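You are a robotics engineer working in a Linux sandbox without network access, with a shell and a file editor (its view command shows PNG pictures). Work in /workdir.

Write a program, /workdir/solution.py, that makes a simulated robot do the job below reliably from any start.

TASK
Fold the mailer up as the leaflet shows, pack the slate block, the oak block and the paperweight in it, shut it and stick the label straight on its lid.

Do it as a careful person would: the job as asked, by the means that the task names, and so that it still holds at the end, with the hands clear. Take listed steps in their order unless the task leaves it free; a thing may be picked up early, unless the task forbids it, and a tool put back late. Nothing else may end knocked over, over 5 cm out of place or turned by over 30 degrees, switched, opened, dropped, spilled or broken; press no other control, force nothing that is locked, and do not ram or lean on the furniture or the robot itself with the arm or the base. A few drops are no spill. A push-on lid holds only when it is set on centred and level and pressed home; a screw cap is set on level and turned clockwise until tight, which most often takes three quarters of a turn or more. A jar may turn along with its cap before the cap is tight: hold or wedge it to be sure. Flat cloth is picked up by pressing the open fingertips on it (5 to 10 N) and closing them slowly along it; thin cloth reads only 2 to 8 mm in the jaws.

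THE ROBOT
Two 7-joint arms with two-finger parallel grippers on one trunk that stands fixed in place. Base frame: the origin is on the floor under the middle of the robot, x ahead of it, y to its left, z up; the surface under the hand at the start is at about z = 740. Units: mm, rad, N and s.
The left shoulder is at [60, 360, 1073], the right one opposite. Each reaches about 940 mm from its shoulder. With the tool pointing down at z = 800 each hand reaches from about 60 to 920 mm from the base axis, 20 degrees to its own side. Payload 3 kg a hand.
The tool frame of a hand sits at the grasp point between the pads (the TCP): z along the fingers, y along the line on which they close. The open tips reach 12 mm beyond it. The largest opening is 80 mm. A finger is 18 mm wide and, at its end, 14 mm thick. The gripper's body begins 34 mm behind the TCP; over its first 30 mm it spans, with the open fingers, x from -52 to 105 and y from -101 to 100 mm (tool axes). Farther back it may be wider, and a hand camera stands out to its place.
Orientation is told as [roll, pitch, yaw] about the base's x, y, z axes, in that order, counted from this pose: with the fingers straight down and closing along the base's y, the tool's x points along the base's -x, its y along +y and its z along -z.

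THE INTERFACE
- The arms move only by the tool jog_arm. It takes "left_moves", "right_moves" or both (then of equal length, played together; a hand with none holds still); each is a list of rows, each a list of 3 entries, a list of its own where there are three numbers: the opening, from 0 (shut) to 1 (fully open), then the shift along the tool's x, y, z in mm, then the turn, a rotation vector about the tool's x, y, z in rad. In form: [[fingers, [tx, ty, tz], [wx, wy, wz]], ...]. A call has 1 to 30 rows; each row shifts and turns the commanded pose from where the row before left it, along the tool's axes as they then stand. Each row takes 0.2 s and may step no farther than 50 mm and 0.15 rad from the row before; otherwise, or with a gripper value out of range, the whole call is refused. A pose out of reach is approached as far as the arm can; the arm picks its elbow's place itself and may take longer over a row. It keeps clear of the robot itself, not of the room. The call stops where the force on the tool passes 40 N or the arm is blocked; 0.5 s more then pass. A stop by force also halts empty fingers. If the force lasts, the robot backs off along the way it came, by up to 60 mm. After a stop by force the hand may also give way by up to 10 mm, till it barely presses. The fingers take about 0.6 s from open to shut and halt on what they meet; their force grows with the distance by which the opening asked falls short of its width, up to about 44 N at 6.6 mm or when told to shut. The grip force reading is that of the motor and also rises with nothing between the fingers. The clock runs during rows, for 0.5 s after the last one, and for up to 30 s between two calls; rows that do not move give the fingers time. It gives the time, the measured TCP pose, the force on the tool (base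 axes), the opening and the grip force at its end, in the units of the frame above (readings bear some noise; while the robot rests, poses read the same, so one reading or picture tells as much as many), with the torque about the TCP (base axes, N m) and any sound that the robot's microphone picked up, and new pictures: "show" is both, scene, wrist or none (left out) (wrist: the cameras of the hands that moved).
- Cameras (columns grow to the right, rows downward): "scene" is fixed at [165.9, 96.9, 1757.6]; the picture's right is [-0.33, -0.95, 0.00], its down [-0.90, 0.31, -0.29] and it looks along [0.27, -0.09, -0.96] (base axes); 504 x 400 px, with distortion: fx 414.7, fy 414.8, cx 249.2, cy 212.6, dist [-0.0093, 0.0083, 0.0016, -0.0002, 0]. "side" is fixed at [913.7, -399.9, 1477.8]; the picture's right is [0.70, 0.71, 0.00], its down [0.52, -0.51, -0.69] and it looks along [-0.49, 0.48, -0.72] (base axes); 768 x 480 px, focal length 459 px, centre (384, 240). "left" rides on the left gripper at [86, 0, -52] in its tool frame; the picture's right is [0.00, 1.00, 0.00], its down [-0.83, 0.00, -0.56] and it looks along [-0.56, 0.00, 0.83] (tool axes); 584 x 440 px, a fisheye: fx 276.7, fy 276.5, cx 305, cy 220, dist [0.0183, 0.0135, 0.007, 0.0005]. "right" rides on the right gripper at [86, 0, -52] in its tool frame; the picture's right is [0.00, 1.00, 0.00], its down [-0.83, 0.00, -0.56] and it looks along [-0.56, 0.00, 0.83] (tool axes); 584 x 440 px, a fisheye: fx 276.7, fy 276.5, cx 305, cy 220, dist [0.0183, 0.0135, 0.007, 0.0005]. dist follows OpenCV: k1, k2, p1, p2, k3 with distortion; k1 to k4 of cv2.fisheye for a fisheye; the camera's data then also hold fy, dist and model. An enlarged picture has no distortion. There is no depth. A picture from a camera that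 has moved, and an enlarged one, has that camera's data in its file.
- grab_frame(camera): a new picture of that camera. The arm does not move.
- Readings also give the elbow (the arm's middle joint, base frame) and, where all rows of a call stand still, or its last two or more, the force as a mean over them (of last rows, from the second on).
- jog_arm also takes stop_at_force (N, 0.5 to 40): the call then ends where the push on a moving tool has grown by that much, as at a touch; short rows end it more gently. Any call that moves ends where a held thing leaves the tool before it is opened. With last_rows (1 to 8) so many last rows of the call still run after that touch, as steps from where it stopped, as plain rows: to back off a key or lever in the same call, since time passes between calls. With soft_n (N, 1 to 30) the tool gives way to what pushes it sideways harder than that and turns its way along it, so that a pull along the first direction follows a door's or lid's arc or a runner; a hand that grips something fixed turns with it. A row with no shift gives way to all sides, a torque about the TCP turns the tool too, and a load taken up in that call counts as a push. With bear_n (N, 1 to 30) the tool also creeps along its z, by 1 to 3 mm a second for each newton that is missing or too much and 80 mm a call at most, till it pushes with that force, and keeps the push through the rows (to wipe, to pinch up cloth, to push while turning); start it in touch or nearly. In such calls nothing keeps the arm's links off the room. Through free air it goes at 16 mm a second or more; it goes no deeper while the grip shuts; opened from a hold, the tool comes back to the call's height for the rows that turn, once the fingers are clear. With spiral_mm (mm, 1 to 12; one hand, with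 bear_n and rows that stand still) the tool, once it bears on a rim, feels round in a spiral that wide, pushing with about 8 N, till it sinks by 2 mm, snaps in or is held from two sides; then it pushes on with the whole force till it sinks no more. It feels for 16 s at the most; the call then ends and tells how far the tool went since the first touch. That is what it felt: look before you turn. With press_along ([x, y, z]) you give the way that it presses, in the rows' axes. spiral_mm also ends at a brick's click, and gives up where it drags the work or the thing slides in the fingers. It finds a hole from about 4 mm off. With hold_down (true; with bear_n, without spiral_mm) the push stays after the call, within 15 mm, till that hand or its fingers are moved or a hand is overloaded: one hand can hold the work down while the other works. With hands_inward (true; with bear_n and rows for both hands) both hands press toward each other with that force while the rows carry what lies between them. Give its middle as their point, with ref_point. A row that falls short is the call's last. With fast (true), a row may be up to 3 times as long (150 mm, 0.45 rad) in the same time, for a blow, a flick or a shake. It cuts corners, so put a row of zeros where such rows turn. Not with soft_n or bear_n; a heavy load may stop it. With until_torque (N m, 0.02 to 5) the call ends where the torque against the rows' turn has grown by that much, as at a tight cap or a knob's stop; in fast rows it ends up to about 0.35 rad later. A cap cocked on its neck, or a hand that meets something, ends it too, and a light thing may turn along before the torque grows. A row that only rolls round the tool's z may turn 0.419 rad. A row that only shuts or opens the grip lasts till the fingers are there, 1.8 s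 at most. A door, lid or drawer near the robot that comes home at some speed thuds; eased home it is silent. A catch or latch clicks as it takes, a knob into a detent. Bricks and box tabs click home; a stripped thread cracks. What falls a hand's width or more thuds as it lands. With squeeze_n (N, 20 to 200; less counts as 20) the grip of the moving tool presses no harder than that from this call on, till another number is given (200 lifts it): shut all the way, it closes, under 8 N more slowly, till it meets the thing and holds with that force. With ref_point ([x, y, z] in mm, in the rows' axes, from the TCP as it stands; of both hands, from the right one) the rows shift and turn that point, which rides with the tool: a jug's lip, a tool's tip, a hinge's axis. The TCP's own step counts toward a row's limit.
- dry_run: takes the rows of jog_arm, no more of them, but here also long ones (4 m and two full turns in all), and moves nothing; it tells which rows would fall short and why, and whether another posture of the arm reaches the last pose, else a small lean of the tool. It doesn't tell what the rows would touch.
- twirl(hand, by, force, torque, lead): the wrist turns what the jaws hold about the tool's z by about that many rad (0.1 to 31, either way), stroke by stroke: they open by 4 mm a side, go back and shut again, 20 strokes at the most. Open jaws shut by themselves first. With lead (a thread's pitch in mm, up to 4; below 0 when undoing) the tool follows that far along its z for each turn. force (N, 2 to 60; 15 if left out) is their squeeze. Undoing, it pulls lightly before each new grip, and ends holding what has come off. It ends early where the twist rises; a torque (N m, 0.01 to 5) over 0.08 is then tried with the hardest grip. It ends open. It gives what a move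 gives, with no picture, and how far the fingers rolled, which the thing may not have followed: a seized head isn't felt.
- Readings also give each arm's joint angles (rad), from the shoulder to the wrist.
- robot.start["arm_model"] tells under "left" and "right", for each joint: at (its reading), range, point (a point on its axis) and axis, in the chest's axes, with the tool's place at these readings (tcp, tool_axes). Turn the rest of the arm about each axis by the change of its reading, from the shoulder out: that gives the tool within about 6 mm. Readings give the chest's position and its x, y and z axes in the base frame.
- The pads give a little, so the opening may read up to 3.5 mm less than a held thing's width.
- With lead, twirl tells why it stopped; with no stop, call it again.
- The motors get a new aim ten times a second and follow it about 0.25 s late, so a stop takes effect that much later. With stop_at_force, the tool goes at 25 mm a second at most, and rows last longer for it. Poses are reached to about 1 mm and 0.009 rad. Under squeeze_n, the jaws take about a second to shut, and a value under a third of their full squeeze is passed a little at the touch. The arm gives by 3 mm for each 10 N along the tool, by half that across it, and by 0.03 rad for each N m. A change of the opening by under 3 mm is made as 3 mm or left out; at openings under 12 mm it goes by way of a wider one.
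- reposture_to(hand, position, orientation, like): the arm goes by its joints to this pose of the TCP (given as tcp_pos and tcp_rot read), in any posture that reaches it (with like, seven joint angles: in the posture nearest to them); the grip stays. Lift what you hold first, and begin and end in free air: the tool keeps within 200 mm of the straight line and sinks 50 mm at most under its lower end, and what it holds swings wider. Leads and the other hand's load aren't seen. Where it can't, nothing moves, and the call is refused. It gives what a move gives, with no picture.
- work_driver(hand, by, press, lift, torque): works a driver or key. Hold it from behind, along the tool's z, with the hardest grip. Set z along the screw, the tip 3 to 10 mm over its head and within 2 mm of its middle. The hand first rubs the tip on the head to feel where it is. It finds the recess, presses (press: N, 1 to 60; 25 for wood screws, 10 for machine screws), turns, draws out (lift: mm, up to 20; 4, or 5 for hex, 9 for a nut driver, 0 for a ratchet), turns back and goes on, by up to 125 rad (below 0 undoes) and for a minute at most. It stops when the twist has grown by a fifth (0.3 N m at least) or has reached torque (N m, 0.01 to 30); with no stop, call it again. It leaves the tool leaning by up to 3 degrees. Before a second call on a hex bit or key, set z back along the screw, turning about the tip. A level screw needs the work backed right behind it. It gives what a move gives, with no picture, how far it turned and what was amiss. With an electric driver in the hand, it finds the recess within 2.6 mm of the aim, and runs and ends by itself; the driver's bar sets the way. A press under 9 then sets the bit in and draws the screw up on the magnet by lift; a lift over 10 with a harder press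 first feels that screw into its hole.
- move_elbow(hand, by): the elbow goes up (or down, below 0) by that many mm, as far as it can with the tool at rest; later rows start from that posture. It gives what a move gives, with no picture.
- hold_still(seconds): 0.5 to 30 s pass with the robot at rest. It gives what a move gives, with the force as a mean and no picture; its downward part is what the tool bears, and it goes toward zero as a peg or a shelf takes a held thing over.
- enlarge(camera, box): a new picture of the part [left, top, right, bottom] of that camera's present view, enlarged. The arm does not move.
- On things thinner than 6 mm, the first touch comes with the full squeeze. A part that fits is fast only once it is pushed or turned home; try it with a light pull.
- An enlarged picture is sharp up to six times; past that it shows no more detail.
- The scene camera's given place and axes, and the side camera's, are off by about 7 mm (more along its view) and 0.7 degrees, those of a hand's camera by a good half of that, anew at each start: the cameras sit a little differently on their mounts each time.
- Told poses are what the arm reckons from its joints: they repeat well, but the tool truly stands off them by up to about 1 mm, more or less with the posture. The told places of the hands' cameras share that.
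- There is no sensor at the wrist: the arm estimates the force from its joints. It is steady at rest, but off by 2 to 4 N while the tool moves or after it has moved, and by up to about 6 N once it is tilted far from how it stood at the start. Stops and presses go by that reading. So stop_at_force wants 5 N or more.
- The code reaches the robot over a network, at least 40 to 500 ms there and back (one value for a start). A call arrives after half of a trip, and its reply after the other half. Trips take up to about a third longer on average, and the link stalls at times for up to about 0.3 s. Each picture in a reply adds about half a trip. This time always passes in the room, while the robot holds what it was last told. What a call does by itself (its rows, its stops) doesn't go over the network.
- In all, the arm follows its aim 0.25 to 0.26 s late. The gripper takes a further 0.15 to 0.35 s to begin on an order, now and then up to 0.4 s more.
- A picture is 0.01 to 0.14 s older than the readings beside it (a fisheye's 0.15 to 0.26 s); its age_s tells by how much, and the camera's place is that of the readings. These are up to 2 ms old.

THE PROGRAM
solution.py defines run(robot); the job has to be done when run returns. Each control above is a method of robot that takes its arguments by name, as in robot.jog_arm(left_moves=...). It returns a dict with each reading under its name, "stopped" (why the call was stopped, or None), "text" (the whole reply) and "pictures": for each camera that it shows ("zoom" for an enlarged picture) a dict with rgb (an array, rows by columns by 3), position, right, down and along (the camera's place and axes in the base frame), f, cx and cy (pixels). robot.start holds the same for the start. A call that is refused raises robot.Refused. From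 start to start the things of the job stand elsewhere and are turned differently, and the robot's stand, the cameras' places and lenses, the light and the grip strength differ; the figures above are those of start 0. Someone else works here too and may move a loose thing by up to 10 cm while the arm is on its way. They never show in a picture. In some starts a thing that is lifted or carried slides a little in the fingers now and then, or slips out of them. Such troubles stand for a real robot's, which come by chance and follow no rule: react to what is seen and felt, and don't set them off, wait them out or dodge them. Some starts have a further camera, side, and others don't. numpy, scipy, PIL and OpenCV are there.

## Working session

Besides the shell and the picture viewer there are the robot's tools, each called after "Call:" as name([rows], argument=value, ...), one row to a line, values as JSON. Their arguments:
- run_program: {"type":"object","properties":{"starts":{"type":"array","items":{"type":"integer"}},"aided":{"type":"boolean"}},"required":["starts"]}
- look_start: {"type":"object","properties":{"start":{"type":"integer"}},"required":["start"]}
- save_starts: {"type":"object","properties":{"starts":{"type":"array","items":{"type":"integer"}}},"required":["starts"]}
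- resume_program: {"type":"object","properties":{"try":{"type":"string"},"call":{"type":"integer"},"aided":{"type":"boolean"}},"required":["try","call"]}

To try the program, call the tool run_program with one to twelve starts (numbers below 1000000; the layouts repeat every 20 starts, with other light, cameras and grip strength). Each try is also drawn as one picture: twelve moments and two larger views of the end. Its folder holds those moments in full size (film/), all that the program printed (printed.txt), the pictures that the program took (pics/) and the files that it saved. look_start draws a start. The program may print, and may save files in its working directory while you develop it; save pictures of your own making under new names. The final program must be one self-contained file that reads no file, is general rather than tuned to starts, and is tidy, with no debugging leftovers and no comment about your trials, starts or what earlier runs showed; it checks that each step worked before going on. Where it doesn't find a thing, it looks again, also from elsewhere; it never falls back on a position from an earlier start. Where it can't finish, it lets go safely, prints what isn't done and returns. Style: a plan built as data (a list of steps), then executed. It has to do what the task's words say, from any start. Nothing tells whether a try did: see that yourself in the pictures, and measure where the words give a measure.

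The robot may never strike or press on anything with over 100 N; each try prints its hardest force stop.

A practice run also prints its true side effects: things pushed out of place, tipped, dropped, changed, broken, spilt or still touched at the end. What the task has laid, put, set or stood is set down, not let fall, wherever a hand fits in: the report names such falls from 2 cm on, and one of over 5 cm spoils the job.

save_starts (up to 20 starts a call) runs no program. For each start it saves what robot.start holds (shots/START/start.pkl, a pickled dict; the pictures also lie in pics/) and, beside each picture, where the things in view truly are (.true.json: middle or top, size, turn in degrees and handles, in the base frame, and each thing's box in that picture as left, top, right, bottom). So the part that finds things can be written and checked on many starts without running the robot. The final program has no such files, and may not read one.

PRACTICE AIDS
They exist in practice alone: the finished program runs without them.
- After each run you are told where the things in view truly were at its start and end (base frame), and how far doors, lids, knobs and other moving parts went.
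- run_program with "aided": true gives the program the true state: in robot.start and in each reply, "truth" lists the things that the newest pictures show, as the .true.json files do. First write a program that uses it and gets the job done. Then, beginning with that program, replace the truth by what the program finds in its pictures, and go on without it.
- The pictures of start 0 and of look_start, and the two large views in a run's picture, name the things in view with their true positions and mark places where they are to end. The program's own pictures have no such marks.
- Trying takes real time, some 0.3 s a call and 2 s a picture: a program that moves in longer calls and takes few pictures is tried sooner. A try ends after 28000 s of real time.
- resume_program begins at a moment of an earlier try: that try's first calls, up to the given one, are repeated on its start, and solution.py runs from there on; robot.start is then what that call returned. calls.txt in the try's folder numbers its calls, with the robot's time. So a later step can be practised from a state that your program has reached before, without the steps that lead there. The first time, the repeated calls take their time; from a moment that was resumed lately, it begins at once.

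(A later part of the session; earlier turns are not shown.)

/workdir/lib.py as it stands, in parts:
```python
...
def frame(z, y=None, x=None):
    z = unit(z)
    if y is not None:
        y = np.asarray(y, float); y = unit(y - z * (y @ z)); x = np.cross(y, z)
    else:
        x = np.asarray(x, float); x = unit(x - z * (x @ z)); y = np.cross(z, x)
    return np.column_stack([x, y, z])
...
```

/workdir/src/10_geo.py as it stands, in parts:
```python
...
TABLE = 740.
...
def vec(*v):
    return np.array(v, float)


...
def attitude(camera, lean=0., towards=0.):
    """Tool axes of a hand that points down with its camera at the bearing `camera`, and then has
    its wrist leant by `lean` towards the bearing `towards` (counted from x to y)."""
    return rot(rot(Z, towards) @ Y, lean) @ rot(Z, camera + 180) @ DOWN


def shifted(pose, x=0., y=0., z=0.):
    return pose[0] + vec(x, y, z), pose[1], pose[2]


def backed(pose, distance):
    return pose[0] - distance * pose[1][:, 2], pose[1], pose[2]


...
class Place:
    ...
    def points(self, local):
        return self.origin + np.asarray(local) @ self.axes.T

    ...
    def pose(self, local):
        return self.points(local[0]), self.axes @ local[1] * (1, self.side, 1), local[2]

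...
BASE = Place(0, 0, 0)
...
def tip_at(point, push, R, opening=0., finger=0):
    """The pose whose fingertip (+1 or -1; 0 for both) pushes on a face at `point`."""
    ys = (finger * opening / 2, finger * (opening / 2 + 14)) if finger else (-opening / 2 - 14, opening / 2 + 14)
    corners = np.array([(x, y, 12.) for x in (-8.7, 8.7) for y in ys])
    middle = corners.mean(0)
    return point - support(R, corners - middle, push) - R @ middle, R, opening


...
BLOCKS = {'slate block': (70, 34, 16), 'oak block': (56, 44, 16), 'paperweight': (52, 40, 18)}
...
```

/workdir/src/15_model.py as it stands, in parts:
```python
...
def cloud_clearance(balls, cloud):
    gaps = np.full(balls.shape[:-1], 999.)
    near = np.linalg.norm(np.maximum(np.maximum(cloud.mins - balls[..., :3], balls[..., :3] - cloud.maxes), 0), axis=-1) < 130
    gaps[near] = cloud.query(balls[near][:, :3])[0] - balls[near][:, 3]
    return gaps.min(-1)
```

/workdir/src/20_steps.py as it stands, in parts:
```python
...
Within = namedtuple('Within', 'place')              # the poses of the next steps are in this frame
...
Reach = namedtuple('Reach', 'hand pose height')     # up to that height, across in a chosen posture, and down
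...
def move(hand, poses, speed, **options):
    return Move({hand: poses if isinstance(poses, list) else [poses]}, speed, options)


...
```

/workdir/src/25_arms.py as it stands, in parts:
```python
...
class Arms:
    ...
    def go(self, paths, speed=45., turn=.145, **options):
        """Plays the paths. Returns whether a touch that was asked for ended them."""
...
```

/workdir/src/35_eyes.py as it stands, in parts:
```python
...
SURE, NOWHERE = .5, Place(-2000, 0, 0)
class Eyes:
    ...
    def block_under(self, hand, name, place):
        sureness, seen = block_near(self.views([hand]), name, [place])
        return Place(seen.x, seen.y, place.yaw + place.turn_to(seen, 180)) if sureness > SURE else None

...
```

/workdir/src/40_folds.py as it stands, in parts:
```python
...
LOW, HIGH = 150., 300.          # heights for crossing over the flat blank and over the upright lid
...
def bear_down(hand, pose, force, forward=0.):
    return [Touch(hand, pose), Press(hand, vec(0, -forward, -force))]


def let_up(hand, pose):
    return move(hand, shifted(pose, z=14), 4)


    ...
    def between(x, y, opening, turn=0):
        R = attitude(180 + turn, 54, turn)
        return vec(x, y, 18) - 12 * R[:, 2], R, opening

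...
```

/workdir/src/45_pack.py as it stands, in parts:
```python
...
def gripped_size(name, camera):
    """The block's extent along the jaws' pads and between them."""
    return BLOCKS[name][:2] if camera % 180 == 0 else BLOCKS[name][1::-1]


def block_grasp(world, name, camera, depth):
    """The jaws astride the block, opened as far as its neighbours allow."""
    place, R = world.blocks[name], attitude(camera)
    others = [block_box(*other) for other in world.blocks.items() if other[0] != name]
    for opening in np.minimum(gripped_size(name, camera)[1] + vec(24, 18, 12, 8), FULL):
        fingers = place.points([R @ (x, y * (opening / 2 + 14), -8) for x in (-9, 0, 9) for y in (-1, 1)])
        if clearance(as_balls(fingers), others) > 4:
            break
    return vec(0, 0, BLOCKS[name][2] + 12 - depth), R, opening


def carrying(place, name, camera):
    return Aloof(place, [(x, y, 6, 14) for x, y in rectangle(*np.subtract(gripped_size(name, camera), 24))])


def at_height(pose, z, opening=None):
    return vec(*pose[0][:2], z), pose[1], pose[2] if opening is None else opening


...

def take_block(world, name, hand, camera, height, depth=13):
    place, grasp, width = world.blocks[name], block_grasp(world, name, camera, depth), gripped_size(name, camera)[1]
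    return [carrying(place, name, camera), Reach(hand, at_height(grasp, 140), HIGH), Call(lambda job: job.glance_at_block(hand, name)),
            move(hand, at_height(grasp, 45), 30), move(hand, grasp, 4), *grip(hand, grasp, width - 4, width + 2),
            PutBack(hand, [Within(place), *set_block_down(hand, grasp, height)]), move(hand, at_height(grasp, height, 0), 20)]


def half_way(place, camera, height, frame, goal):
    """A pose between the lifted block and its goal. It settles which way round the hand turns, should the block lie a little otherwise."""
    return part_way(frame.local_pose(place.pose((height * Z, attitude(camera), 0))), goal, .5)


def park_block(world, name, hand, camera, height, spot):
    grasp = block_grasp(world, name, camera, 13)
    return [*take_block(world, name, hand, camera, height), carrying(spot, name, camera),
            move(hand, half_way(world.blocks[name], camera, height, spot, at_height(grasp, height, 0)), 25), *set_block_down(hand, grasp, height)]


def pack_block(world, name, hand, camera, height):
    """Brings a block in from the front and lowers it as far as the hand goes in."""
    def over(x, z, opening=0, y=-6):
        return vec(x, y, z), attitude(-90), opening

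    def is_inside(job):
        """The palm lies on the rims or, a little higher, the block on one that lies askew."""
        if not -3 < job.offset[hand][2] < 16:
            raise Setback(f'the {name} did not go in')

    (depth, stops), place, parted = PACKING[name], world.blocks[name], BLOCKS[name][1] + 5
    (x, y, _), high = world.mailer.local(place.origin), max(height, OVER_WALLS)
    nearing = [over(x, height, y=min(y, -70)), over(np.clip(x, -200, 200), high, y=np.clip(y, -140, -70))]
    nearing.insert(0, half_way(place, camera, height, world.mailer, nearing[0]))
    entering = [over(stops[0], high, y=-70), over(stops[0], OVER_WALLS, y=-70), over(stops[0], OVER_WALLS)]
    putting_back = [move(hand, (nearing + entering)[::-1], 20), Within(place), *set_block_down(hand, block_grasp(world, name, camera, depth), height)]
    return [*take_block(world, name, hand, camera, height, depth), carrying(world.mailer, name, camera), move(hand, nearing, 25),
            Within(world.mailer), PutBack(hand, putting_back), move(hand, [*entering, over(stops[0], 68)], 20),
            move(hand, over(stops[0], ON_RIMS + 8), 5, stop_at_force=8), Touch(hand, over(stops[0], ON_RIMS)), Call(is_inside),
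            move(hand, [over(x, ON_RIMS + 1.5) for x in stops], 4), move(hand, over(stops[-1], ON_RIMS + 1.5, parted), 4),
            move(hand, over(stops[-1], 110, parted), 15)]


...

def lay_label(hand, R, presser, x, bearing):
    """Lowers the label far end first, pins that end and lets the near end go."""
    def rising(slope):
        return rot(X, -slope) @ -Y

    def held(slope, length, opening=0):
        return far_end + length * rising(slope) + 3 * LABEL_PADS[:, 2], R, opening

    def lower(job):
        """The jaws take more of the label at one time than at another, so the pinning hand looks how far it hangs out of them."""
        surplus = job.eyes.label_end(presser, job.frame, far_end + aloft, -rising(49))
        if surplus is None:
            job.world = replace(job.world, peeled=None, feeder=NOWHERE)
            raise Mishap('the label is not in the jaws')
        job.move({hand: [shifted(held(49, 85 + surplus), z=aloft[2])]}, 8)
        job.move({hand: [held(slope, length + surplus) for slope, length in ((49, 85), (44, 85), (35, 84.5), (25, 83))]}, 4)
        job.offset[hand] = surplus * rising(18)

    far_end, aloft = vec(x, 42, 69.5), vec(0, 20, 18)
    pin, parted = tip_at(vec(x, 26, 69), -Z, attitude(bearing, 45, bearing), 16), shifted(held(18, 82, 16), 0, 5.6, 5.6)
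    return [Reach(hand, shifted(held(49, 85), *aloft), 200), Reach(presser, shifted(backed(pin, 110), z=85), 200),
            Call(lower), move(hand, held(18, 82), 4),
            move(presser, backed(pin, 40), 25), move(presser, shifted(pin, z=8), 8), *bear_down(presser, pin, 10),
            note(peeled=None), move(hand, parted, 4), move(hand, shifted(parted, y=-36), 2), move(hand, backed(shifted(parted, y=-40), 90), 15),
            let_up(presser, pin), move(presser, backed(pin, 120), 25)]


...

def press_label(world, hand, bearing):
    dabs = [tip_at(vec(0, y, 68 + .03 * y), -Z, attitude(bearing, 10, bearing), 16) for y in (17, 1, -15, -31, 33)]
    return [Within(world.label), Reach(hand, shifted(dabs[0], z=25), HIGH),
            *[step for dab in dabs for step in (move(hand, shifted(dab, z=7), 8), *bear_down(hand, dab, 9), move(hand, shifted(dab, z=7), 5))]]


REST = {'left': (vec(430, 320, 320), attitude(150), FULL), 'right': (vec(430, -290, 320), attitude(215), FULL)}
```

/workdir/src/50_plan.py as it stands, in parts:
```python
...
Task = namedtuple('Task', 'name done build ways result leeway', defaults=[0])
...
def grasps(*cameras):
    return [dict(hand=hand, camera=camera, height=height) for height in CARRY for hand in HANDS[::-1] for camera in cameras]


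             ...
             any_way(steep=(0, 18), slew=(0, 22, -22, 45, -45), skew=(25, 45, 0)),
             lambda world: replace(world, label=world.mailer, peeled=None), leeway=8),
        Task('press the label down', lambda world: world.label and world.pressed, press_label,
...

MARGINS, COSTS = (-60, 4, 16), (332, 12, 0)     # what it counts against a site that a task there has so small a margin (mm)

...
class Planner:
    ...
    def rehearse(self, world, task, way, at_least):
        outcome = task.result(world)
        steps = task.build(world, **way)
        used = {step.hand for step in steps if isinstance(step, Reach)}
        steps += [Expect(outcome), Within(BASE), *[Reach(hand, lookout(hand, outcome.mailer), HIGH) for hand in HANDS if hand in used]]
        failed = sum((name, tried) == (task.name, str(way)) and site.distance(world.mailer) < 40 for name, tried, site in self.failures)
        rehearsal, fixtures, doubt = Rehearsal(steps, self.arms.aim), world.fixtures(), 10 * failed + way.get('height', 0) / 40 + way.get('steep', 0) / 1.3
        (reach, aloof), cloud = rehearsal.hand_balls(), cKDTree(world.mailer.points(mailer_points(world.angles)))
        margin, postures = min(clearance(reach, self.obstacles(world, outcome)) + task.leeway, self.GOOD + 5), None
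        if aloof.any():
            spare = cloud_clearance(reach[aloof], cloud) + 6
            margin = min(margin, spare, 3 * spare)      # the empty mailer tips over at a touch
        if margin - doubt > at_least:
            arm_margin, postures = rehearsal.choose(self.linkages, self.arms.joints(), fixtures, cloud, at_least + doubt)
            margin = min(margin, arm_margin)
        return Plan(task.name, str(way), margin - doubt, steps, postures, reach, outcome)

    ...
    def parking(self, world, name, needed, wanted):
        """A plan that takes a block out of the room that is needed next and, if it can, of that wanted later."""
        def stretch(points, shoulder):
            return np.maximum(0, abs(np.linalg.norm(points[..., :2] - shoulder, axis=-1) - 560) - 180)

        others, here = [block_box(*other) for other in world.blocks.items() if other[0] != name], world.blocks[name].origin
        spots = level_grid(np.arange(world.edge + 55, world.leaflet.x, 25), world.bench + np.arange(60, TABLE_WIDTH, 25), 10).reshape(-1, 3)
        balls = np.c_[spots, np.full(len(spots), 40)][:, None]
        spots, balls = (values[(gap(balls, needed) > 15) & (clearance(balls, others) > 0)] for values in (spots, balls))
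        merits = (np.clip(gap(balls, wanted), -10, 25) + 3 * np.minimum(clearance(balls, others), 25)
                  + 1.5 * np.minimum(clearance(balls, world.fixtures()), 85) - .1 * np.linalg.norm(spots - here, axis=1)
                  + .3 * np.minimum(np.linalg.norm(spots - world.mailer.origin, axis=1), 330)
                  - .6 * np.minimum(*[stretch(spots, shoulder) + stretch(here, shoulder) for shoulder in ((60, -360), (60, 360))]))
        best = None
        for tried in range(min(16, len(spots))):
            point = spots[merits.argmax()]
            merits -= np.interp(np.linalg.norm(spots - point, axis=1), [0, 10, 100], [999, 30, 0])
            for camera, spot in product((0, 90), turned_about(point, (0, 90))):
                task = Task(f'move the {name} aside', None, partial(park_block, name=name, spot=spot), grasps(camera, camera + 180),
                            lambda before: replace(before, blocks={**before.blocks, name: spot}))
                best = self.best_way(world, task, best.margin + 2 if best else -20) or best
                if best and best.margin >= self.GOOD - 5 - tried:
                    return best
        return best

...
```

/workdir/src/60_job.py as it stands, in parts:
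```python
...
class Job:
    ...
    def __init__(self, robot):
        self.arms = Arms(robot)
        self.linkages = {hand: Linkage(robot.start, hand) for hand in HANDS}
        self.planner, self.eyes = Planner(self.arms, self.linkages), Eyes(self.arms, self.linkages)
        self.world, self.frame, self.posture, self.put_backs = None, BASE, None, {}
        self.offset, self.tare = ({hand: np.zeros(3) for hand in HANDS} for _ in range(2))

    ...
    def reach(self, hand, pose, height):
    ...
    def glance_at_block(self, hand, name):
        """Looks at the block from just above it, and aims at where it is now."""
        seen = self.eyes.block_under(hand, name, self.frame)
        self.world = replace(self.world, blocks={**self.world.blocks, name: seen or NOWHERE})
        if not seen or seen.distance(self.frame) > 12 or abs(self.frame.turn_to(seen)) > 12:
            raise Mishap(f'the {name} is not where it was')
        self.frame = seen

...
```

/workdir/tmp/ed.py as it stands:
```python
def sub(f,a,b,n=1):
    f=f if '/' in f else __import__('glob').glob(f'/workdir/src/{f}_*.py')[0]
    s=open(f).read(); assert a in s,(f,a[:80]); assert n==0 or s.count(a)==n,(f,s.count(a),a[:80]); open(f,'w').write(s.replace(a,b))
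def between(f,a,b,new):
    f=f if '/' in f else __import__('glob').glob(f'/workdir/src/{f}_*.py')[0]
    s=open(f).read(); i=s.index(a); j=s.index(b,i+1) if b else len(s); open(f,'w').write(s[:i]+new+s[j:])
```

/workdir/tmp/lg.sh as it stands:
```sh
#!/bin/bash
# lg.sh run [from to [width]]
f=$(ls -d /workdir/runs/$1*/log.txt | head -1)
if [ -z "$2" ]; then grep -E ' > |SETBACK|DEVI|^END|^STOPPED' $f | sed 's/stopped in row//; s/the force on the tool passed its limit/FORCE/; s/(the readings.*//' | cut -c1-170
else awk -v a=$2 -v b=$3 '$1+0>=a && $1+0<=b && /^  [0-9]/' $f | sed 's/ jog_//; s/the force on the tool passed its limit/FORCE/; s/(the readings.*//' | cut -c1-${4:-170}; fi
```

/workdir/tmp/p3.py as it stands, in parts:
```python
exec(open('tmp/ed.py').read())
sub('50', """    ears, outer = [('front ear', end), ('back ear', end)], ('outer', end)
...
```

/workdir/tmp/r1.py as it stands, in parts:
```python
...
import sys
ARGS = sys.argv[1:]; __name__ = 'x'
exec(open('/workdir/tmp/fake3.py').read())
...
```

```bash
cd /workdir; cp -r src old/src_v10; python3 - <<'E'
exec(open('tmp/ed.py').read())
# leaning grasp for far blocks
sub('45','''def block_grasp(world, name, camera, depth):
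    """The jaws astride the block, opened as far as its neighbours allow."""
    place, R = world.blocks[name], attitude(camera)
''','''def block_grasp(world, name, camera, depth, lean=0):
    """The jaws astride the block, opened as far as its neighbours allow. A leaning hand reaches further."""
    place, R = world.blocks[name], attitude(camera, lean, camera + 180)
''')
sub('45','return vec(0, 0, BLOCKS[name][2] + 12 - depth), R, opening','return vec(0, 0, BLOCKS[name][2] + 12 - depth + lean / 10), R, opening')
sub('45','''def take_block(world, name, hand, camera, height, depth=13):
    place, grasp, width = world.blocks[name], block_grasp(world, name, camera, depth), gripped_size(name, camera)[1]
    return [carrying(place, name, camera), Reach(hand, at_height(grasp, 140), HIGH), Call''','''def take_block(world, name, hand, camera, height, depth=13, lean=0):
    place, grasp, width = world.blocks[name], block_grasp(world, name, camera, depth, lean), gripped_size(name, camera)[1]
    return [carrying(place, name, camera), Reach(hand, backed(grasp, 125), HIGH), Call''')
sub('45','''def half_way(place, camera, height, frame, goal):''','''def half_way(place, R, height, frame, goal):''')
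sub('45','place.pose((height * Z, attitude(camera), 0))','place.pose((height * Z, R, 0))')
sub('45','''def park_block(world, name, hand, camera, height, spot):
    grasp = block_grasp(world, name, camera, 13)
    return [*take_block(world, name, hand, camera, height), carrying(spot, name, camera),
            move(hand, half_way(world.blocks[name], camera, height, spot,''','''def park_block(world, name, hand, camera, height, spot, lean=0):
    grasp = block_grasp(world, name, camera, 13, lean)
    return [*take_block(world, name, hand, camera, height, 13, lean), carrying(spot, name, camera),
            move(hand, half_way(world.blocks[name], grasp[1], height, spot,''')
sub('45','half_way(place, camera, height, world.mailer, nearing[0])','half_way(place, attitude(camera), height, world.mailer, nearing[0])')
sub('50','''        def stretch(points, shoulder):
            return np.maximum(0, abs(np.linalg.norm(points[..., :2] - shoulder, axis=-1) - 560) - 180)
''','''        def stretch(points, shoulder):
            distance = np.linalg.norm(points[..., :2] - shoulder, axis=-1)
            return np.interp(distance, [0, 380, 660, 740, 1240], [380, 0, 0, 25, 525])
''')
sub('50','''for shoulder in ((60, -360), (60, 360))]))
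        best = None
''','''for shoulder in SHOULDERS]))
        best, leans = None, (0, 25) if min(np.linalg.norm(here[:2] - SHOULDERS, axis=1)) > 750 else (0,)
''')
sub('50','''                task = Task(f'move the {name} aside', None, partial(park_block, name=name, spot=spot), grasps(camera, camera + 180),
''','''                ways = [dict(way, lean=lean) for lean in leans for way in grasps(camera, camera + 180)]
                task = Task(f'move the {name} aside', None, partial(park_block, name=name, spot=spot), ways,
''')
sub('50','''MARGINS, COSTS =''','''SHOULDERS = (60, -360), (60, 360)
MARGINS, COSTS =''')
# tall parts of the mailer
sub('50','''            spare = cloud_clearance(reach[aloof], cloud) + 6
            margin = min(margin, spare, 3 * spare)      # the empty mailer tips over at a touch
''','''            tall = cKDTree([Z, *cloud.data[cloud.data[:, 2] > TABLE + 75]])     # a touch there tips the mailer over
            margin = min(margin, cloud_clearance(reach[aloof], cloud) + 6, 3 * (cloud_clearance(reach[aloof], tall) - 9))
''')
# glance
sub('60','''        """Looks at the block from just above it, and aims at where it is now."""
        seen = self.eyes.block_under(hand, name, self.frame)
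''','''        """Looks at the block from just above it, and aims at where it is now.
        If it was missed from here before and then found in the same place, it is merely hidden from this hand."""
        seen = self.eyes.block_under(hand, name, self.frame) or (self.frame if self.frame.distance(self.missed) < 8 else None)
        self.missed = NOWHERE if seen else self.frame
''')
sub('60','self.world, self.frame, self.posture, self.put_backs = None, BASE, None, {}','self.world, self.frame, self.posture, self.put_backs, self.missed = None, BASE, None, {}, NOWHERE')
# label: dab it down straight away
sub('45','''def lay_label(hand, R, presser, x, bearing):
    """Lowers the label far end first, pins that end and lets the near end go."""''','''def dabs_along(x, bearing, lean):
    return [tip_at(vec(x, y, 68 + .03 * y), -Z, attitude(bearing, lean, bearing), 16) for y in (15, 0, -15, -30, 32)]


def dabbing(hand, dabs):
    return [step for dab in dabs for step in (move(hand, shifted(dab, z=7), 8), *bear_down(hand, dab, 9), move(hand, shifted(dab, z=7), 5))]


def lay_label(hand, R, presser, x, bearing):
    """Lowers the label far end first, pins that end, lets the near end go and dabs it all down."""''')
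sub('45','''            let_up(presser, pin), move(presser, backed(pin, 120), 25)]
''','''            let_up(presser, pin), *dabbing(presser, dabs_along(x, bearing, 25)), move(presser, backed(pin, 120), 25)]
''')
between('45','def press_label','REST =','''def press_label(world, hand, bearing):
    dabs = dabs_along(0, bearing, 10)
    return [Within(world.label), Reach(hand, shifted(dabs[0], z=25), HIGH), *dabbing(hand, dabs)]


''')
sub('50','replace(world, label=world.mailer, peeled=None), leeway=8)','replace(world, label=world.mailer, peeled=None, pressed=True), leeway=8)')
E
grep -n SHOULDERS src/*; sed -n 70,364p src/40_folds.py
```

```text
src/15_model.py:11:    SHOULDERS = np.array([(0, y, -88, 34) for y in (-72, -40, 40, 72)], float)
src/20_steps.py:82:            balls = np.vstack([*self.loads.get(key, ()), Linkage.SHOULDERS, Linkage.HAND])
src/50_plan.py:93:SHOULDERS = (60, -360), (60, 360)
src/50_plan.py:256:                  - .6 * np.minimum(*[stretch(spots, shoulder) + stretch(here, shoulder) for shoulder in SHOULDERS]))
src/50_plan.py:257:        best, leans = None, (0, 25) if min(np.linalg.norm(here[:2] - SHOULDERS, axis=1)) > 750 else (0,)
            move(worker, [behind(wall) for wall in range(125, 64, -15)]
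                 + [shifted(behind(65), y=-10), shifted(behind(65), y=-10, z=60)], 14),
            let_up(holder, hold)]


def front_pinch(angles, x=-52, lean=25, depth=18):
    """The jaws astride the front wall, clear of the work at the +x end."""
    return (on_panel('front', angles, x, FRONT_EDGE + depth, BOARD / 2),
            rot(X, 90 - angles['front']) @ attitude(180, lean, 180), 50)


def take_front(hand, pinch, height):
    before = shifted(pinch, y=-15)
    return [Reach(hand, backed(before, 50), height), move(hand, [before, pinch], 15), *grip(hand, pinch)]


def leave_front(hand, pinch):
    before = shifted(pinch, y=-15)
    return [move(hand, pinch, 10), move(hand, [before, backed(before, 55)], 20)]


def tilted(pinch, angle, lift):
    """The pinch that tips the whole mailer up about the foot of its front wall."""
    foot, turn = vec(0, -51.5, BOARD / 2), rot(X, angle)
    return foot + turn @ (pinch[0] - foot) + lift * Z, turn @ pinch[1], 0


def tip_up(hand, pinch, *tilts):
    return [PutBack(hand, [move(hand, opened(pinch, 0), 10, turn=.07)]),
            move(hand, [tilted(pinch, *tilt) for tilt in tilts], 15, turn=.1)]


def slide(world, side, holder, way):
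    """Draws the mailer over the table by its front wall, through these places."""
    pinch = front_pinch(world.angles)
    path = [BASE.local_pose(place.seen_from(side).pose(shifted(opened(pinch, 0), z=2))) for place in way]
    return [Within(world.mailer.seen_from(side)), *take_front(holder, pinch, HIGH if world.angles['back'] > 20 else LOW),
            Within(BASE), move(holder, path, 15, turn=.07),
            Within(way[-1].seen_from(side)), move(holder, opened(pinch, 0), 4), *leave_front(holder, pinch)]


# ---------------------------------------------------------------- the back wall

def raise_back(angles, holder, worker):
    """Tips the blank up to get a finger under the tuck, then swings the back wall over by that long lever."""
    def lever(wall, bend=1., out=0):
        R = attitude(-90, np.interp(wall, [15, 60, 120], [56, 50, 40]), 0)
        chain, finger = {'back': wall, 'lid': 10 * bend, 'tuck': 2 * bend}, finger_towards(R, X)
        edge = on_panel('tuck', chain, 77.5 + out - np.interp(wall, [60, 110], [0, 6]), np.interp(wall, [30, 70, 120], [245, 258, 250]))
        corners = list(product((-8.7, 8.7), (0, finger * 14), (0, 22)))
        return edge - support(R, corners, panel_normal('tuck', chain)) - R @ vec(0, finger * FULL / 2, -10), R, FULL

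    pinch = front_pinch(angles, -30, 0, 20)
    on_floor = tip_at(vec(-45, 0, BOARD), -Z, attitude(-90, 14, 90), 50)
    on_flap = tip_at(vec(-175, 0, BOARD), -Z, attitude(180, 20, 180), 66)
    return [*take_front(holder, pinch, LOW), *tip_up(holder, pinch, (5, 30), (42, 40)),
            Reach(worker, lever(13, 0, 55), 170), move(worker, lever(13, 0), 15),
            move(holder, [tilted(pinch, 25, 25), tilted(pinch, 0, 0)], 15, turn=.1), *leave_front(holder, pinch),
            Reach(holder, shifted(on_floor, z=25), 130), move(holder, shifted(on_floor, z=7), 6), *bear_down(holder, on_floor, 16),
            move(worker, [lever(wall) for wall in (10, 16, 25, 35, 45, 55, 66)], 18),
            move(worker, [lever(50, .6), lever(38, .3), lever(28, .1)], 25), let_up(holder, on_floor),
            Reach(holder, shifted(on_flap, z=7), 130), *bear_down(holder, on_flap, 18),
            move(worker, [lever(wall, min(1, (wall - 20) / 40)) for wall in range(40, 131, 10)], 18),
            move(worker, lever(139), 8), Wait(8),
            move(worker, [lever(wall, (wall - 75) / 60) for wall in range(130, 70, -10)] + [lever(70, 0), lever(70, 0, 70)], 25),
            let_up(holder, on_flap)]


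# ---------------------------------------------------------------- the side walls

def fold_ears(angles, holder, worker):
    """Hooks each ear part of the way in, then folds both over so that they spring back square."""
    def between(x, y, opening, turn=0):
        R = attitude(180 + turn, 54, turn)
        return vec(x, y, 18) - 12 * R[:, 2], R, opening

    def hook(end, ear, radius, opening=0, turn=0):
        R, cos, sin = between(0, 0, 0, turn)[1], np.cos(np.radians(ear)), np.sin(np.radians(ear))
        point = vec(90 + radius * cos + 1.5 * sin, end * (52 - radius * sin + 1.5 * cos), 18)
        return tip_at(point, vec(-sin, -end * cos, 0), R, opening, finger_towards(R, end * Y) if opening else 0)

    def back(ear, radius):
        return hook(1, ear, radius, np.interp(ear, [0, 30, 50, 70], [66, 52, 36, 30]), np.interp(ear, [30, 90], [0, 22]))

    def front(ear, radius):
        return hook(-1, ear, radius)

    pinch = front_pinch(angles)
    return [*take_front(holder, pinch, HIGH), Reach(worker, shifted(between(163, 27, 72), z=10), HIGH),
            move(worker, between(118, 27, 72), 15),
            move(worker, [back(*at) for at in ((0, 26), (30, 28), (50, 32), (70, 35), (92, 34))], 8),
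            move(worker, [back(65, 37), back(40, 38), shifted(back(35, 38), x=40)], 15),
            move(worker, [shifted(front(0, 26), 45, -20), shifted(front(0, 26), y=-20)], 25),
            move(worker, [front(*at) for at in ((0, 26), (30, 28), (50, 30), (70, 32), (90, 30))], 8),
            move(worker, [front(65, 32), front(38, 34), shifted(front(35, 34), x=35)], 15),
            move(worker, between(150, 2, 70), 20),
            *[move(worker, between(x, 0, opening), 8)
              for x, opening in ((118, 70), (112, 50), (100, 30), (85, 20), (72, 20), (72, 40), (69, 56))],
            Wait(8), move(worker, between(72, 0, 20), 10), move(worker, [between(135, 0, 20), shifted(between(175, 0, 20), z=60)], 15),
            *leave_front(holder, pinch)]


def side_angles(outer, rolled):
    rim = min(.55 * rolled, 90)
    return {('outer', 1): outer, ('rim', 1): rim, ('inner', 1): rolled - rim}


def raise_side(angles, holder, worker):
    """Lifts the mailer to get a pad under the side flap's end, and creases the outer wall upward."""
    def under(outer, bend=1., out=0):
        R, flap = attitude(-90, np.interp(outer, [30, 80], [40, 22]), 0), side_angles(outer, 14 * bend)
        edge = on_panel(('inner', 1), flap, FLAP_EDGE, -20) + out * X
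        return (edge - support(R, [(0, 0, 0), (0, 0, 18)], panel_normal(('inner', 1), flap))
                - R @ vec(0, finger_towards(R, X) * FULL / 2, -6), R, FULL)

    pinch = front_pinch(angles)
    return [*take_front(holder, pinch, HIGH), *tip_up(holder, pinch, (20, 40)),
            Reach(worker, under(10, 0, 40), HIGH), move(worker, under(10, 0), 15), move(holder, opened(pinch, 0), 10, turn=.07),
            move(worker, [under(12, .5)] + [under(outer) for outer in (18, 30, 45, 60, 80)], 12),
            move(worker, [under(60, .6), under(40, 0), under(30, 0), under(30, 0, 35), shifted(under(30, 0, 35), z=50)], 20),
            *leave_front(holder, pinch)]


def roll_side(angles, holder, worker):
    """Rolls the inner wall over the ears and presses its tab home. Until one side is locked the back wall
    leans outward, so the holding hand then keeps it upright by the tuck."""
    def rolling(outer, rolled):
        R, flap = attitude(-90, np.interp(rolled, [0, 90, 135], [20, 12, 0]), 0), side_angles(outer, rolled)
        push, finger = panel_normal(('inner', 1), flap), finger_towards(R, -X)
        if rolled < 20:
            return (on_panel(('inner', 1), flap, FLAP_EDGE, -22) - support(R, [(0, 0, 0), (0, -finger * 5.5, 22)], push)
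                    - R @ vec(0, finger * 45.5, -10), R, 52)
        return tip_at(on_panel(('inner', 1), flap, 167.1 + np.interp(rolled, [20, 90, 135], [43, 47, 56]), -22), push, R, 52, finger)

    def cupping(outer, lean, opening):
        """For a flap that is half rolled: one pad stands it up while the other finger comes over it."""
        R = attitude(-90, lean, 0)
        top = on_panel(('outer', 1), side_angles(outer, 0), 149, -22)
        return top - R @ vec(0, finger_towards(R, X) * opening / 2, 12), R, opening

    def astride(opening, x, z=41):
        return vec(x, -22, z), attitude(-90), opening

    def press_home(job):
        """The squeeze lays the wall flat, with its tab over the slot, and the palm pushes it in as the jaws part.
        A tab that digs into the floor on the way comes free when they ease off."""
        def squeeze(z):
            job.move({worker: [astride(0, 90, z)] * 4}, 5, {'squeeze_n': 200})
            return job.arms.width(worker) < 11

        def part(z, lower):
            job.move({worker: [astride(12, 90, between) for between in np.linspace(z, lower, 7)[1:]]}, 2)

        def bear(opening, z, force):
            while z > 18 and (tare - job.push(worker))[2] < (12 if 'click' in job.arms.heard else force):
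                z -= 1.5
                job.move({worker: [astride(opening, 90, z)]}, 1, {'squeeze_n': 20})
            return z

        tare, pressed = job.push(worker), 0
        for _ in range(6):
            with suppress(Setback):     # jaws that rub under the push may stop the arm, which does no harm
                if squeeze(39):
                    part(39, 33)
                    if 'click' not in job.arms.heard and squeeze(33):
                        z, pressed = bear(0, 33, 25), pressed + 1
                        part(z, z - .6)
                        bear(12, z - .6, 28)
                        job.wait(4)
            if job.arms.width(worker) < 14:
                job.move({worker: [astride(12, 90)]}, 3)
            if 'click' in job.arms.heard or pressed > 1 and outer > 75:
                job.world = job.world.with_latched(job.frame.side)
                return
            job.move({worker: [astride(job.arms.width(worker) + 5, 88)] * 3}, 5)

    def is_home(job):
        if job.frame.side not in job.world.latched:
            raise Setback('the tab of the inner wall did not click home')

    def by_tuck(wall, opening=0, forward=0):
        return on_panel('tuck', {'back': wall}, -45, TUCK_EDGE - 20, BOARD / 2), rot(X, wall - 90 + forward) @ attitude(180), opening

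    if angles['outer', -1] < 75:
        pinch, upright = by_tuck(angles['back'], 70, min(14, 90 - angles['back'])), shifted(by_tuck(88.5), z=-1)
        hold = [Reach(holder, backed(pinch, 40), HIGH), move(holder, pinch, 15), *grip(holder, pinch),
                move(holder, [by_tuck(wall) for wall in np.linspace(angles['back'], 82, 3)[1:]] + [upright], 10)]
        let_go = [move(holder, opened(upright, 40), 10), move(holder, backed(opened(upright, 40), 50), 20)]
    else:
        hold, let_go = take_front(holder, front_pinch(angles), HIGH), leave_front(holder, front_pinch(angles))
    outer, rolled = angles['outer', 1], angles['rim', 1] + angles['inner', 1]
    if outer > 75:
        roll = [Reach(worker, astride(52, 69.5, 100), HIGH)]
    elif rolled > 65:
        roll = [Reach(worker, shifted(cupping(outer - 12, 40, FULL), 60, 0, 50), HIGH), move(worker, cupping(outer - 12, 40, FULL), 12),
                move(worker, [cupping(wall, 40, FULL) for wall in np.linspace(outer, 90, 4)], 6),
                move(worker, [cupping(90, lean, opening) for lean, opening in ((40, 66), (40, 52), (25, 52), (10, 52))], 8),
                move(worker, rolling(90, 128), 8)]
    else:
        roll = [Reach(worker, shifted(rolling(38, 0), x=20), HIGH),
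                move(worker, [rolling(*at) for at in ((38, 0), (50, 6), (70, 12), (90, 15), (90, 30), (90, 50))], 10),
                move(worker, [rolling(90, part) for part in (70, 90, 110, 128)], 8)]
    return [*hold, *roll, move(worker, [astride(opening, 95.5 - opening / 2) for opening in (52, 52, 42, 42, 32, 32, 22, 22)], 5),
            Call(press_home), move(worker, [astride(24, 90)] * 2, 3), move(worker, astride(24, 90, 106), 15), *let_go, Call(is_home)]


# ---------------------------------------------------------------- the lid
# Nothing latches the lid: the spring of its wings and its tuck holds it, so these are creased no further than need be.

def lid_angles(lid, tuck=0, wing=0):
    return {'back': 90, 'lid': lid, 'tuck': tuck, ('wing', 1): wing}


def tuck_pinch(lid, tuck, opening=0, ahead=0):
    """The jaws astride the tuck's edge at the -x end, where turning it is mostly a roll of the wrist."""
    return (on_panel('tuck', lid_angles(lid, tuck), -58, LID_EDGE + 44, BOARD / 2),
            rot(X, lid + tuck + ahead) @ attitude(0, 70, 180), opening)


def take_tuck(hand, angles):
    pinch = tuck_pinch(angles['lid'], angles['tuck'], 60)
    return [Reach(hand, backed(pinch, 55), HIGH), move(hand, pinch, 15), *grip(hand, pinch)]


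def leave_tuck(hand, lid, tuck):
    pinch = tuck_pinch(lid, tuck, 60)
    return [move(hand, opened(pinch, 0), 12, turn=.1), move(hand, pinch, 10), move(hand, backed(pinch, 70), 20)]


def crease_tuck(angles, holder, worker):
    """Here the holding hand is at the +x end."""
    pinch = mirrored(front_pinch(angles))
    return [*take_front(holder, pinch, HIGH), *take_tuck(worker, angles),
            move(worker, [tuck_pinch(lid, tuck, ahead=3) for lid, tuck in ((-3, 12), (-6, 25), (-9, 45), (-11, 65), (-12, 86))], 12, turn=.1),
            Wait(6), *leave_tuck(worker, -2, 52), *leave_front(holder, pinch)]


def crease_lid(angles, worker):
    return [*take_tuck(worker, angles),
            move(worker, [tuck_pinch(lid, tuck) for lid, tuck in ((20, 28), (35, 22), (50, 20), (62, 20))], 12, turn=.1),
            Wait(8), move(worker, tuck_pinch(48, 30), 12, turn=.1), *leave_tuck(worker, 36, 42)]


def on_wing(wing, lid):
    R, bent = rot(X, .7 * lid) @ attitude(-90, 32, 0), lid_angles(lid, wing=wing)
    return tip_at(on_panel(('wing', 1), bent, 127, 177), panel_normal(('wing', 1), bent), R, FULL, finger_towards(R, -X))


def crease_wing(angles, holder, worker):
    lid = 14
    return [*take_tuck(holder, angles), move(holder, tuck_pinch(lid, 22), 12, turn=.1),
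            Reach(worker, shifted(on_wing(-15, lid), 30, 0, 60), HIGH), move(worker, on_wing(-15, lid), 20),
            move(worker, [on_wing(wing, lid) for wing in (0, 20, 40, 60, 80, 92)], 8),
            move(worker, [on_wing(60, lid), on_wing(35, lid), shifted(on_wing(35, lid), 30, 0, 80)], 12),
            *leave_tuck(holder, 28, 42)]


def put_wings_in(angles, holder, worker):
    """Both hands press the wings square and draw the lid down till the side walls have them."""
    def both(poses, speed):
        return Move({worker: poses, holder: [mirrored(pose) for pose in poses]}, speed, {'turn': .06})

    start = shifted(on_wing(25, angles['lid']), 20, 0, 50)
    return [Reach(worker, start, HIGH), Reach(holder, mirrored(start), HIGH), both([on_wing(25, angles['lid'])], 15),
            both([on_wing(*at) for at in ((55, 24), (75, 20), (95, 20), (95, 30), (95, 40), (70, 40))], 6),
            both([shifted(on_wing(70, 40), 25), shifted(on_wing(70, 40), 70, 0, 90)], 15)]


def shut_lid(angles, holder, worker):
    """Rolls the tuck down with one finger and shuts the lid with the other."""
    def on_tuck(lid, tuck, radius, back=0, opening=None):
        R, bent = rot(X, -back) @ attitude(0), lid_angles(lid, tuck)
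        point = on_panel('tuck', bent, 22, LID_EDGE + radius)
        if opening is None:
            hinge, corner = on_panel('lid', bent, 0, 118.3), on_panel('lid', bent, 0, LID_EDGE)
            opening = np.interp(point[2], [hinge[2], corner[2]], [hinge[1], corner[1]]) - point[1]
        return point - R @ vec(0, finger_towards(R, -Y) * opening / 2, 12), R, opening

    def on_lid(lid, spare):
        point = on_panel('lid', lid_angles(lid), 22, LID_EDGE - 48)
        opening = point[1] - on_panel('lid', lid_angles(lid), 0, LID_EDGE, BOARD / 2)[1] + BOARD / 2 + spare
        return point + vec(0, -opening / 2, 12), attitude(0), opening

    start = on_tuck(angles['lid'], min(angles['tuck'] - 8, 60), 46, 15, 78)
    rolling = ((40, 55, 46, 10, 78), (42, 70, 46, 5, 78), (44, 85, 46, 0, 78), (46, 100, 46, 0, 78), (48, 113, 44), (55, 113, 36), (62, 112, 28))
    closing = ((66, 8), (72, 12), (80, 14), (86, 16), (90, 16))
    R = attitude(180, 22, 180)
    rim = vec(-96.5, 7, 69.5) - 12 * R[:, 2], R, 56
    return [Reach(holder, backed(rim, 30), HIGH), move(holder, shifted(rim, z=6), 8), *bear_down(holder, rim, 14),
            Reach(worker, shifted(start, z=30), HIGH), move(worker, start, 10),
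            *[move(worker, [on_tuck(*at)] * 2, 5) for at in rolling], *[move(worker, [on_lid(*at)] * 2, 4) for at in closing],
            move(worker, shifted(on_lid(90, 16), z=-6), 2), Wait(10), move(worker, shifted(on_lid(90, 16), z=6), 3),
            move(worker, shifted(on_lid(90, 16), z=60), 15), move(holder, backed(rim, 14), 4), move(holder, backed(rim, 50), 15)]
```

```bash
cd /workdir; sed -i 's/    SHOULDERS = np.array(\[(0, y, -88/    HOUSING = np.array([(0, y, -88/' src/15_model.py; sed -i 's/Linkage.SHOULDERS/Linkage.HOUSING/' src/20_steps.py; grep -n 'SHOULDERS\|HOUSING' src/* tmp/dev4.py tmp/model.py; ls runs/112_start238/w*; export OMP_NUM_THREADS=1; time python3 tmp/r1.py 112_start238 381 18 2>&1 | cut -c1-170; time python3 tmp/r1.py 112_start229 358 9 2>&1 | cut -c1-170
```

```text
src/15_model.py:11:    HOUSING = np.array([(0, y, -88, 34) for y in (-72, -40, 40, 72)], float)
src/20_steps.py:82:            balls = np.vstack([*self.loads.get(key, ()), Linkage.HOUSING, Linkage.HAND])
src/50_plan.py:93:SHOULDERS = (60, -360), (60, 360)
src/50_plan.py:256:                  - .6 * np.minimum(*[stretch(spots, shoulder) + stretch(here, shoulder) for shoulder in SHOULDERS]))
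src/50_plan.py:257:        best, leans = None, (0, 25) if min(np.linalg.norm(here[:2] - SHOULDERS, axis=1)) > 750 else (0,)
runs/112_start238/w102.pkl
runs/112_start238/w117.pkl
runs/112_start238/w164.pkl
runs/112_start238/w178.pkl
runs/112_start238/w216.pkl
runs/112_start238/w243.pkl
runs/112_start238/w25.pkl
runs/112_start238/w278.pkl
runs/112_start238/w316.pkl
runs/112_start238/w337.pkl
runs/112_start238/w381.pkl
runs/112_start238/w53.pkl
runs/112_start238/w80.pkl
edge 400.0 bench -305.0 leaflet (957,130,-108) feeder (647,381,-83) {'slate block': '(817,-150,91)', 'oak block': '(730,-120,0)', 'paperweight': '(731,-253,180)'}
   parking slate block (817,-150,91) chosen {}
0 t=12 (507,89,-77) [F=89 B=89 rI=90 lI=90] > move the slate block aside ['(630,-195,90)'] r,0,60.0,25 m=24 (49r 4s)
   parking paperweight (731,-253,180) chosen {}
0 t=49 (507,89,-77) [F=89 B=89 rI=90 lI=90] > pack the slate block  r,0,140.0 m=14 (2015r 106s)
   parking paperweight (731,-253,180) chosen {'pack the slate block': ('(507,89,-77)', 1)}
0 t=91 (507,89,-77) [F=89 B=89 rI=90 lI=90] > pack the oak block  r,0,60.0 m=14 (793r 30s)
   parking paperweight (731,-253,180) chosen {'pack the slate block': ('(507,89,-77)', 1), 'pack the oak block': ('(507,89,-77)', 1)}
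0 t=131 (507,89,-77) [F=89 B=89 rI=90 lI=90] > pack the paperweight  r,0,60.0 m=-33 (1122r 42s)
Stopped: found no safe way to pack the paperweight. Not done: pack the paperweight, crease the tuck, crease the lid, crease the left wing, crease the right wing, put the 
Still running in the background as job /tmp/bash_jobs.1000/4994ce98a0da (pid 19435).
real	3m3.939s
user	3m3.065s
sys	0m0.798s
```

```bash
cd /workdir; kill -- -$(cat /tmp/bash_jobs.1000/4994ce98a0da/pid); cat /tmp/bash_jobs.1000/4994ce98a0da/stdout | tail -12; tmp/lg.sh 106_start138 | grep -E 'aside|pack|slide'; tmp/lg.sh 088_start118 | grep -E 'aside|pack|slide'; export OMP_NUM_THREADS=1; timeout 200 python3 tmp/r2.py 112_start238 381 18 "
W=replace(W,blocks={'paperweight':W.blocks['paperweight']})
for hand in HANDS[1:]:
  for cam in (0,90,180,270):
    for lean in (0,25):
      why(W,Task('take',None,partial(take_block,name='paperweight'),[],replace),dict(hand=hand,camera=cam,height=60,lean=lean))
"
```

```text
runs/112_start238/w53.pkl
runs/112_start238/w80.pkl
edge 400.0 bench -305.0 leaflet (957,130,-108) feeder (647,381,-83) {'slate block': '(817,-150,91)', 'oak block': '(730,-120,0)', 'paperweight': '(731,-253,180)'}
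   parking slate block (817,-150,91) chosen {}
0 t=12 (507,89,-77) [F=89 B=89 rI=90 lI=90] > move the slate block aside ['(630,-195,90)'] r,0,60.0,25 m=24 (49r 4s)
   parking paperweight (731,-253,180) chosen {}
0 t=49 (507,89,-77) [F=89 B=89 rI=90 lI=90] > pack the slate block  r,0,140.0 m=14 (2015r 106s)
   parking paperweight (731,-253,180) chosen {'pack the slate block': ('(507,89,-77)', 1)}
0 t=91 (507,89,-77) [F=89 B=89 rI=90 lI=90] > pack the oak block  r,0,60.0 m=14 (793r 30s)
   parking paperweight (731,-253,180) chosen {'pack the slate block': ('(507,89,-77)', 1), 'pack the oak block': ('(507,89,-77)', 1)}
0 t=131 (507,89,-77) [F=89 B=89 rI=90 lI=90] > pack the paperweight  r,0,60.0 m=-33 (1122r 42s)
Stopped: found no safe way to pack the paperweight. Not done: pack the paperweight, crease the tuck, crease the lid, crease the left wing, crease the right wing, put the 
77 t=157 (523,148,-87) [F=82] > move the oak block aside ['(730,-120,0)'] r,0,60.0 m=24 (7r 8s)
99 t=197 (523,148,-87) [F=82] > slide the mailer (475,45,-90) 1,l m=25 (2r 1s)
158 t=308 (465,46,-88) [F=82 B=79 L=3] > slide the mailer (535,120,-90) 1,l m=25 (21r 11s)
270 t=530 (534,120,-90) [F=89 B=89 rI=90] > slide the mailer (490,50,-90) 1,l m=25 (14r 8s)
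386 t=750 (491,49,-89) [F=89 B=89 rI=90 lI=90] > move the paperweight aside ['(655,-195,0)'] r,90,60.0 m=18 (664r 40s)
410 t=816 (491,50,-89) [F=89 B=89 rI=90 lI=90] > slide the mailer (520,80,-90) 1,l m=25 (2918r 226s)
424 t=864 (520,80,-90) [F=89 B=89 rI=90 lI=90] > pack the slate block  r,180,60.0 m=-3 (574r 42s)
446 t=935 (520,81,-90) [F=89 B=89 rI=90 lI=90] > pack the oak block  r,0,60.0 m=11 (44r 10s)
468 t=990 (520,81,-90) [F=89 B=89 rI=90 lI=90] > pack the paperweight  r,0,60.0 m=13 (30r 9s)
78 t=162 (522,149,-88) [F=82] > move the oak block aside ['(730,-120,0)'] r,0,140.0 m=25 (6r 3s)
99 t=199 (522,149,-88) [F=82] > slide the mailer (475,45,-90) 1,l m=25 (5r 3s)
159 t=319 (468,44,-89) [F=82 B=80 L=3] > slide the mailer (535,120,-90) 1,l m=25 (22r 9s)
272 t=552 (538,119,-90) [F=89 B=89 rI=90] > slide the mailer (490,80,-90) 1,l m=25 (7r 3s)
378 t=769 (487,79,-91) [F=89 B=89 rI=90 lI=90] > move the paperweight aside ['(655,-195,0)'] r,90,140.0 m=25 (51r 4s)
401 t=812 (487,79,-91) [F=89 B=89 rI=90 lI=90] > pack the slate block  r,0,140.0 m=0 (417r 34s)
424 t=886 (487,79,-91) [F=89 B=89 rI=90 lI=90] > pack the oak block  r,180,300.0 m=15 (12r 3s)
440 t=918 (487,79,-91) [F=89 B=89 rI=90 lI=90] > pack the oak block  r,0,300.0 m=15 (26r 4s)
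461 t=968 (487,79,-91) [F=89 B=89 rI=90 lI=90] > pack the paperweight  r,180,140.0 m=16 (17r 3s)
mailer (507,89,-77) edge 400.0 bench -305.0 leaflet (957,130,-108) feeder (647,381,-83) {'slate block': '(817,-150,91)', 'oak block': '(730,-120,0)', 'paperweight': '(731,-253,180)'}
take ['right', 0, 60, 0] m=-33 boxes [732, -32, 16, 154, 475, 363, 547] cloud 999 arm 47
take ['right', 0, 60, 25] m=-1000 boxes [732, -32, -24, 119, 479, 363, 547] cloud 999 arm -999
take ['right', 90, 60, 0] m=-40 boxes [784, -39, 29, 153, 525, 363, 547] cloud 999 arm 47
take ['right', 90, 60, 25] m=-6 boxes [635, -5, 34, 123, 456, 363, 547] cloud 999 arm 65
take ['right', 180, 60, 0] m=-33 boxes [732, -32, 16, 153, 475, 363, 547] cloud 999 arm 47
take ['right', 180, 60, 25] m=-33 boxes [731, -32, 47, 175, 470, 363, 547] cloud 999 arm 44
take ['right', 270, 60, 0] m=19 boxes [725, 20, 48, 153, 467, 363, 547] cloud 999 arm 47
take ['right', 270, 60, 25] m=-44 boxes [759, -21, -42, 176, 502, 363, 547] cloud 999 arm 1
```

```bash
cd /workdir; export OMP_NUM_THREADS=1; timeout 300 python3 tmp/r2.py 112_start238 381 18 "
W=replace(W,blocks={**W.blocks,'slate block':Place(630,-195,90)})
room=P.room_for(W,[W.mailer],[])
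_bw=P.best_way
def bw(world,task,at=-60):
    p=_bw(world,task,at); print(pl(task.result(world).blocks['paperweight']),task.ways[0]['camera'],p and (p.way,p.margin)); return p
P.best_way=bw
print(P.parking(W,'paperweight',room,room) is None)
for spot in (Place(580,-120,0),Place(580,-120,90),Place(580,-120,180),Place(580,-120,270)):
  for h in (60,140):
    why(W,Task('park',None,partial(park_block,name='paperweight',spot=spot),[],replace),dict(hand='right',camera=270,height=h))
" | cut -c1-150 | tail -50
```

```text
(705,-195,90) 90 None
(705,-20,0) 0 None
(705,-20,90) 0 None
(705,-20,0) 90 None
(705,-20,90) 90 None
(530,-120,0) 0 None
(530,-120,90) 0 None
(530,-120,0) 90 None
(530,-120,90) 90 None
(455,-95,0) 0 None
(455,-95,90) 0 None
(455,-95,0) 90 None
(455,-95,90) 90 None
(555,-195,0) 0 None
(555,-195,90) 0 None
(555,-195,0) 90 None
(555,-195,90) 90 None
(630,-70,0) 0 None
(630,-70,90) 0 None
(630,-70,0) 90 None
(630,-70,90) 90 None
(455,-220,0) 0 None
(455,-220,90) 0 None
(455,-220,0) 90 None
(455,-220,90) 90 None
(780,-220,0) 0 None
(780,-220,90) 0 None
(780,-220,0) 90 None
(780,-220,90) 90 None
(755,-20,0) 0 None
(755,-20,90) 0 None
(755,-20,0) 90 None
(755,-20,90) 90 None
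(655,30,0) 0 None
(655,30,90) 0 None
(655,30,0) 90 None
(655,30,90) 90 None
(530,-70,0) 0 None
(530,-70,90) 0 None
(530,-70,0) 90 None
(530,-70,90) 90 None
True
park ['right', 270, 60] m=-463 boxes [651, 20, 35, 143, 389, 320, 547] cloud 33 arm -461
park ['right', 270, 140] m=-465 boxes [651, 20, 35, 153, 389, 318, 547] cloud 33 arm -462
park ['right', 270, 60] m=-152 boxes [599, 20, 48, 153, 340, 363, 547] cloud -17 arm -151
park ['right', 270, 140] m=-152 boxes [599, 20, 48, 153, 339, 363, 547] cloud -17 arm -148
park ['right', 270, 60] m=-50 boxes [592, 20, 48, 153, 331, 320, 547] cloud -7 arm 36
park ['right', 270, 140] m=-65 boxes [592, 20, 48, 153, 331, 318, 547] cloud -11 arm 35
park ['right', 270, 60] m=-79 boxes [599, 20, 48, 149, 340, 310, 547] cloud -17 arm 47
park ['right', 270, 140] m=-80 boxes [599, 20, 48, 153, 339, 308, 547] cloud -17 arm 47
```

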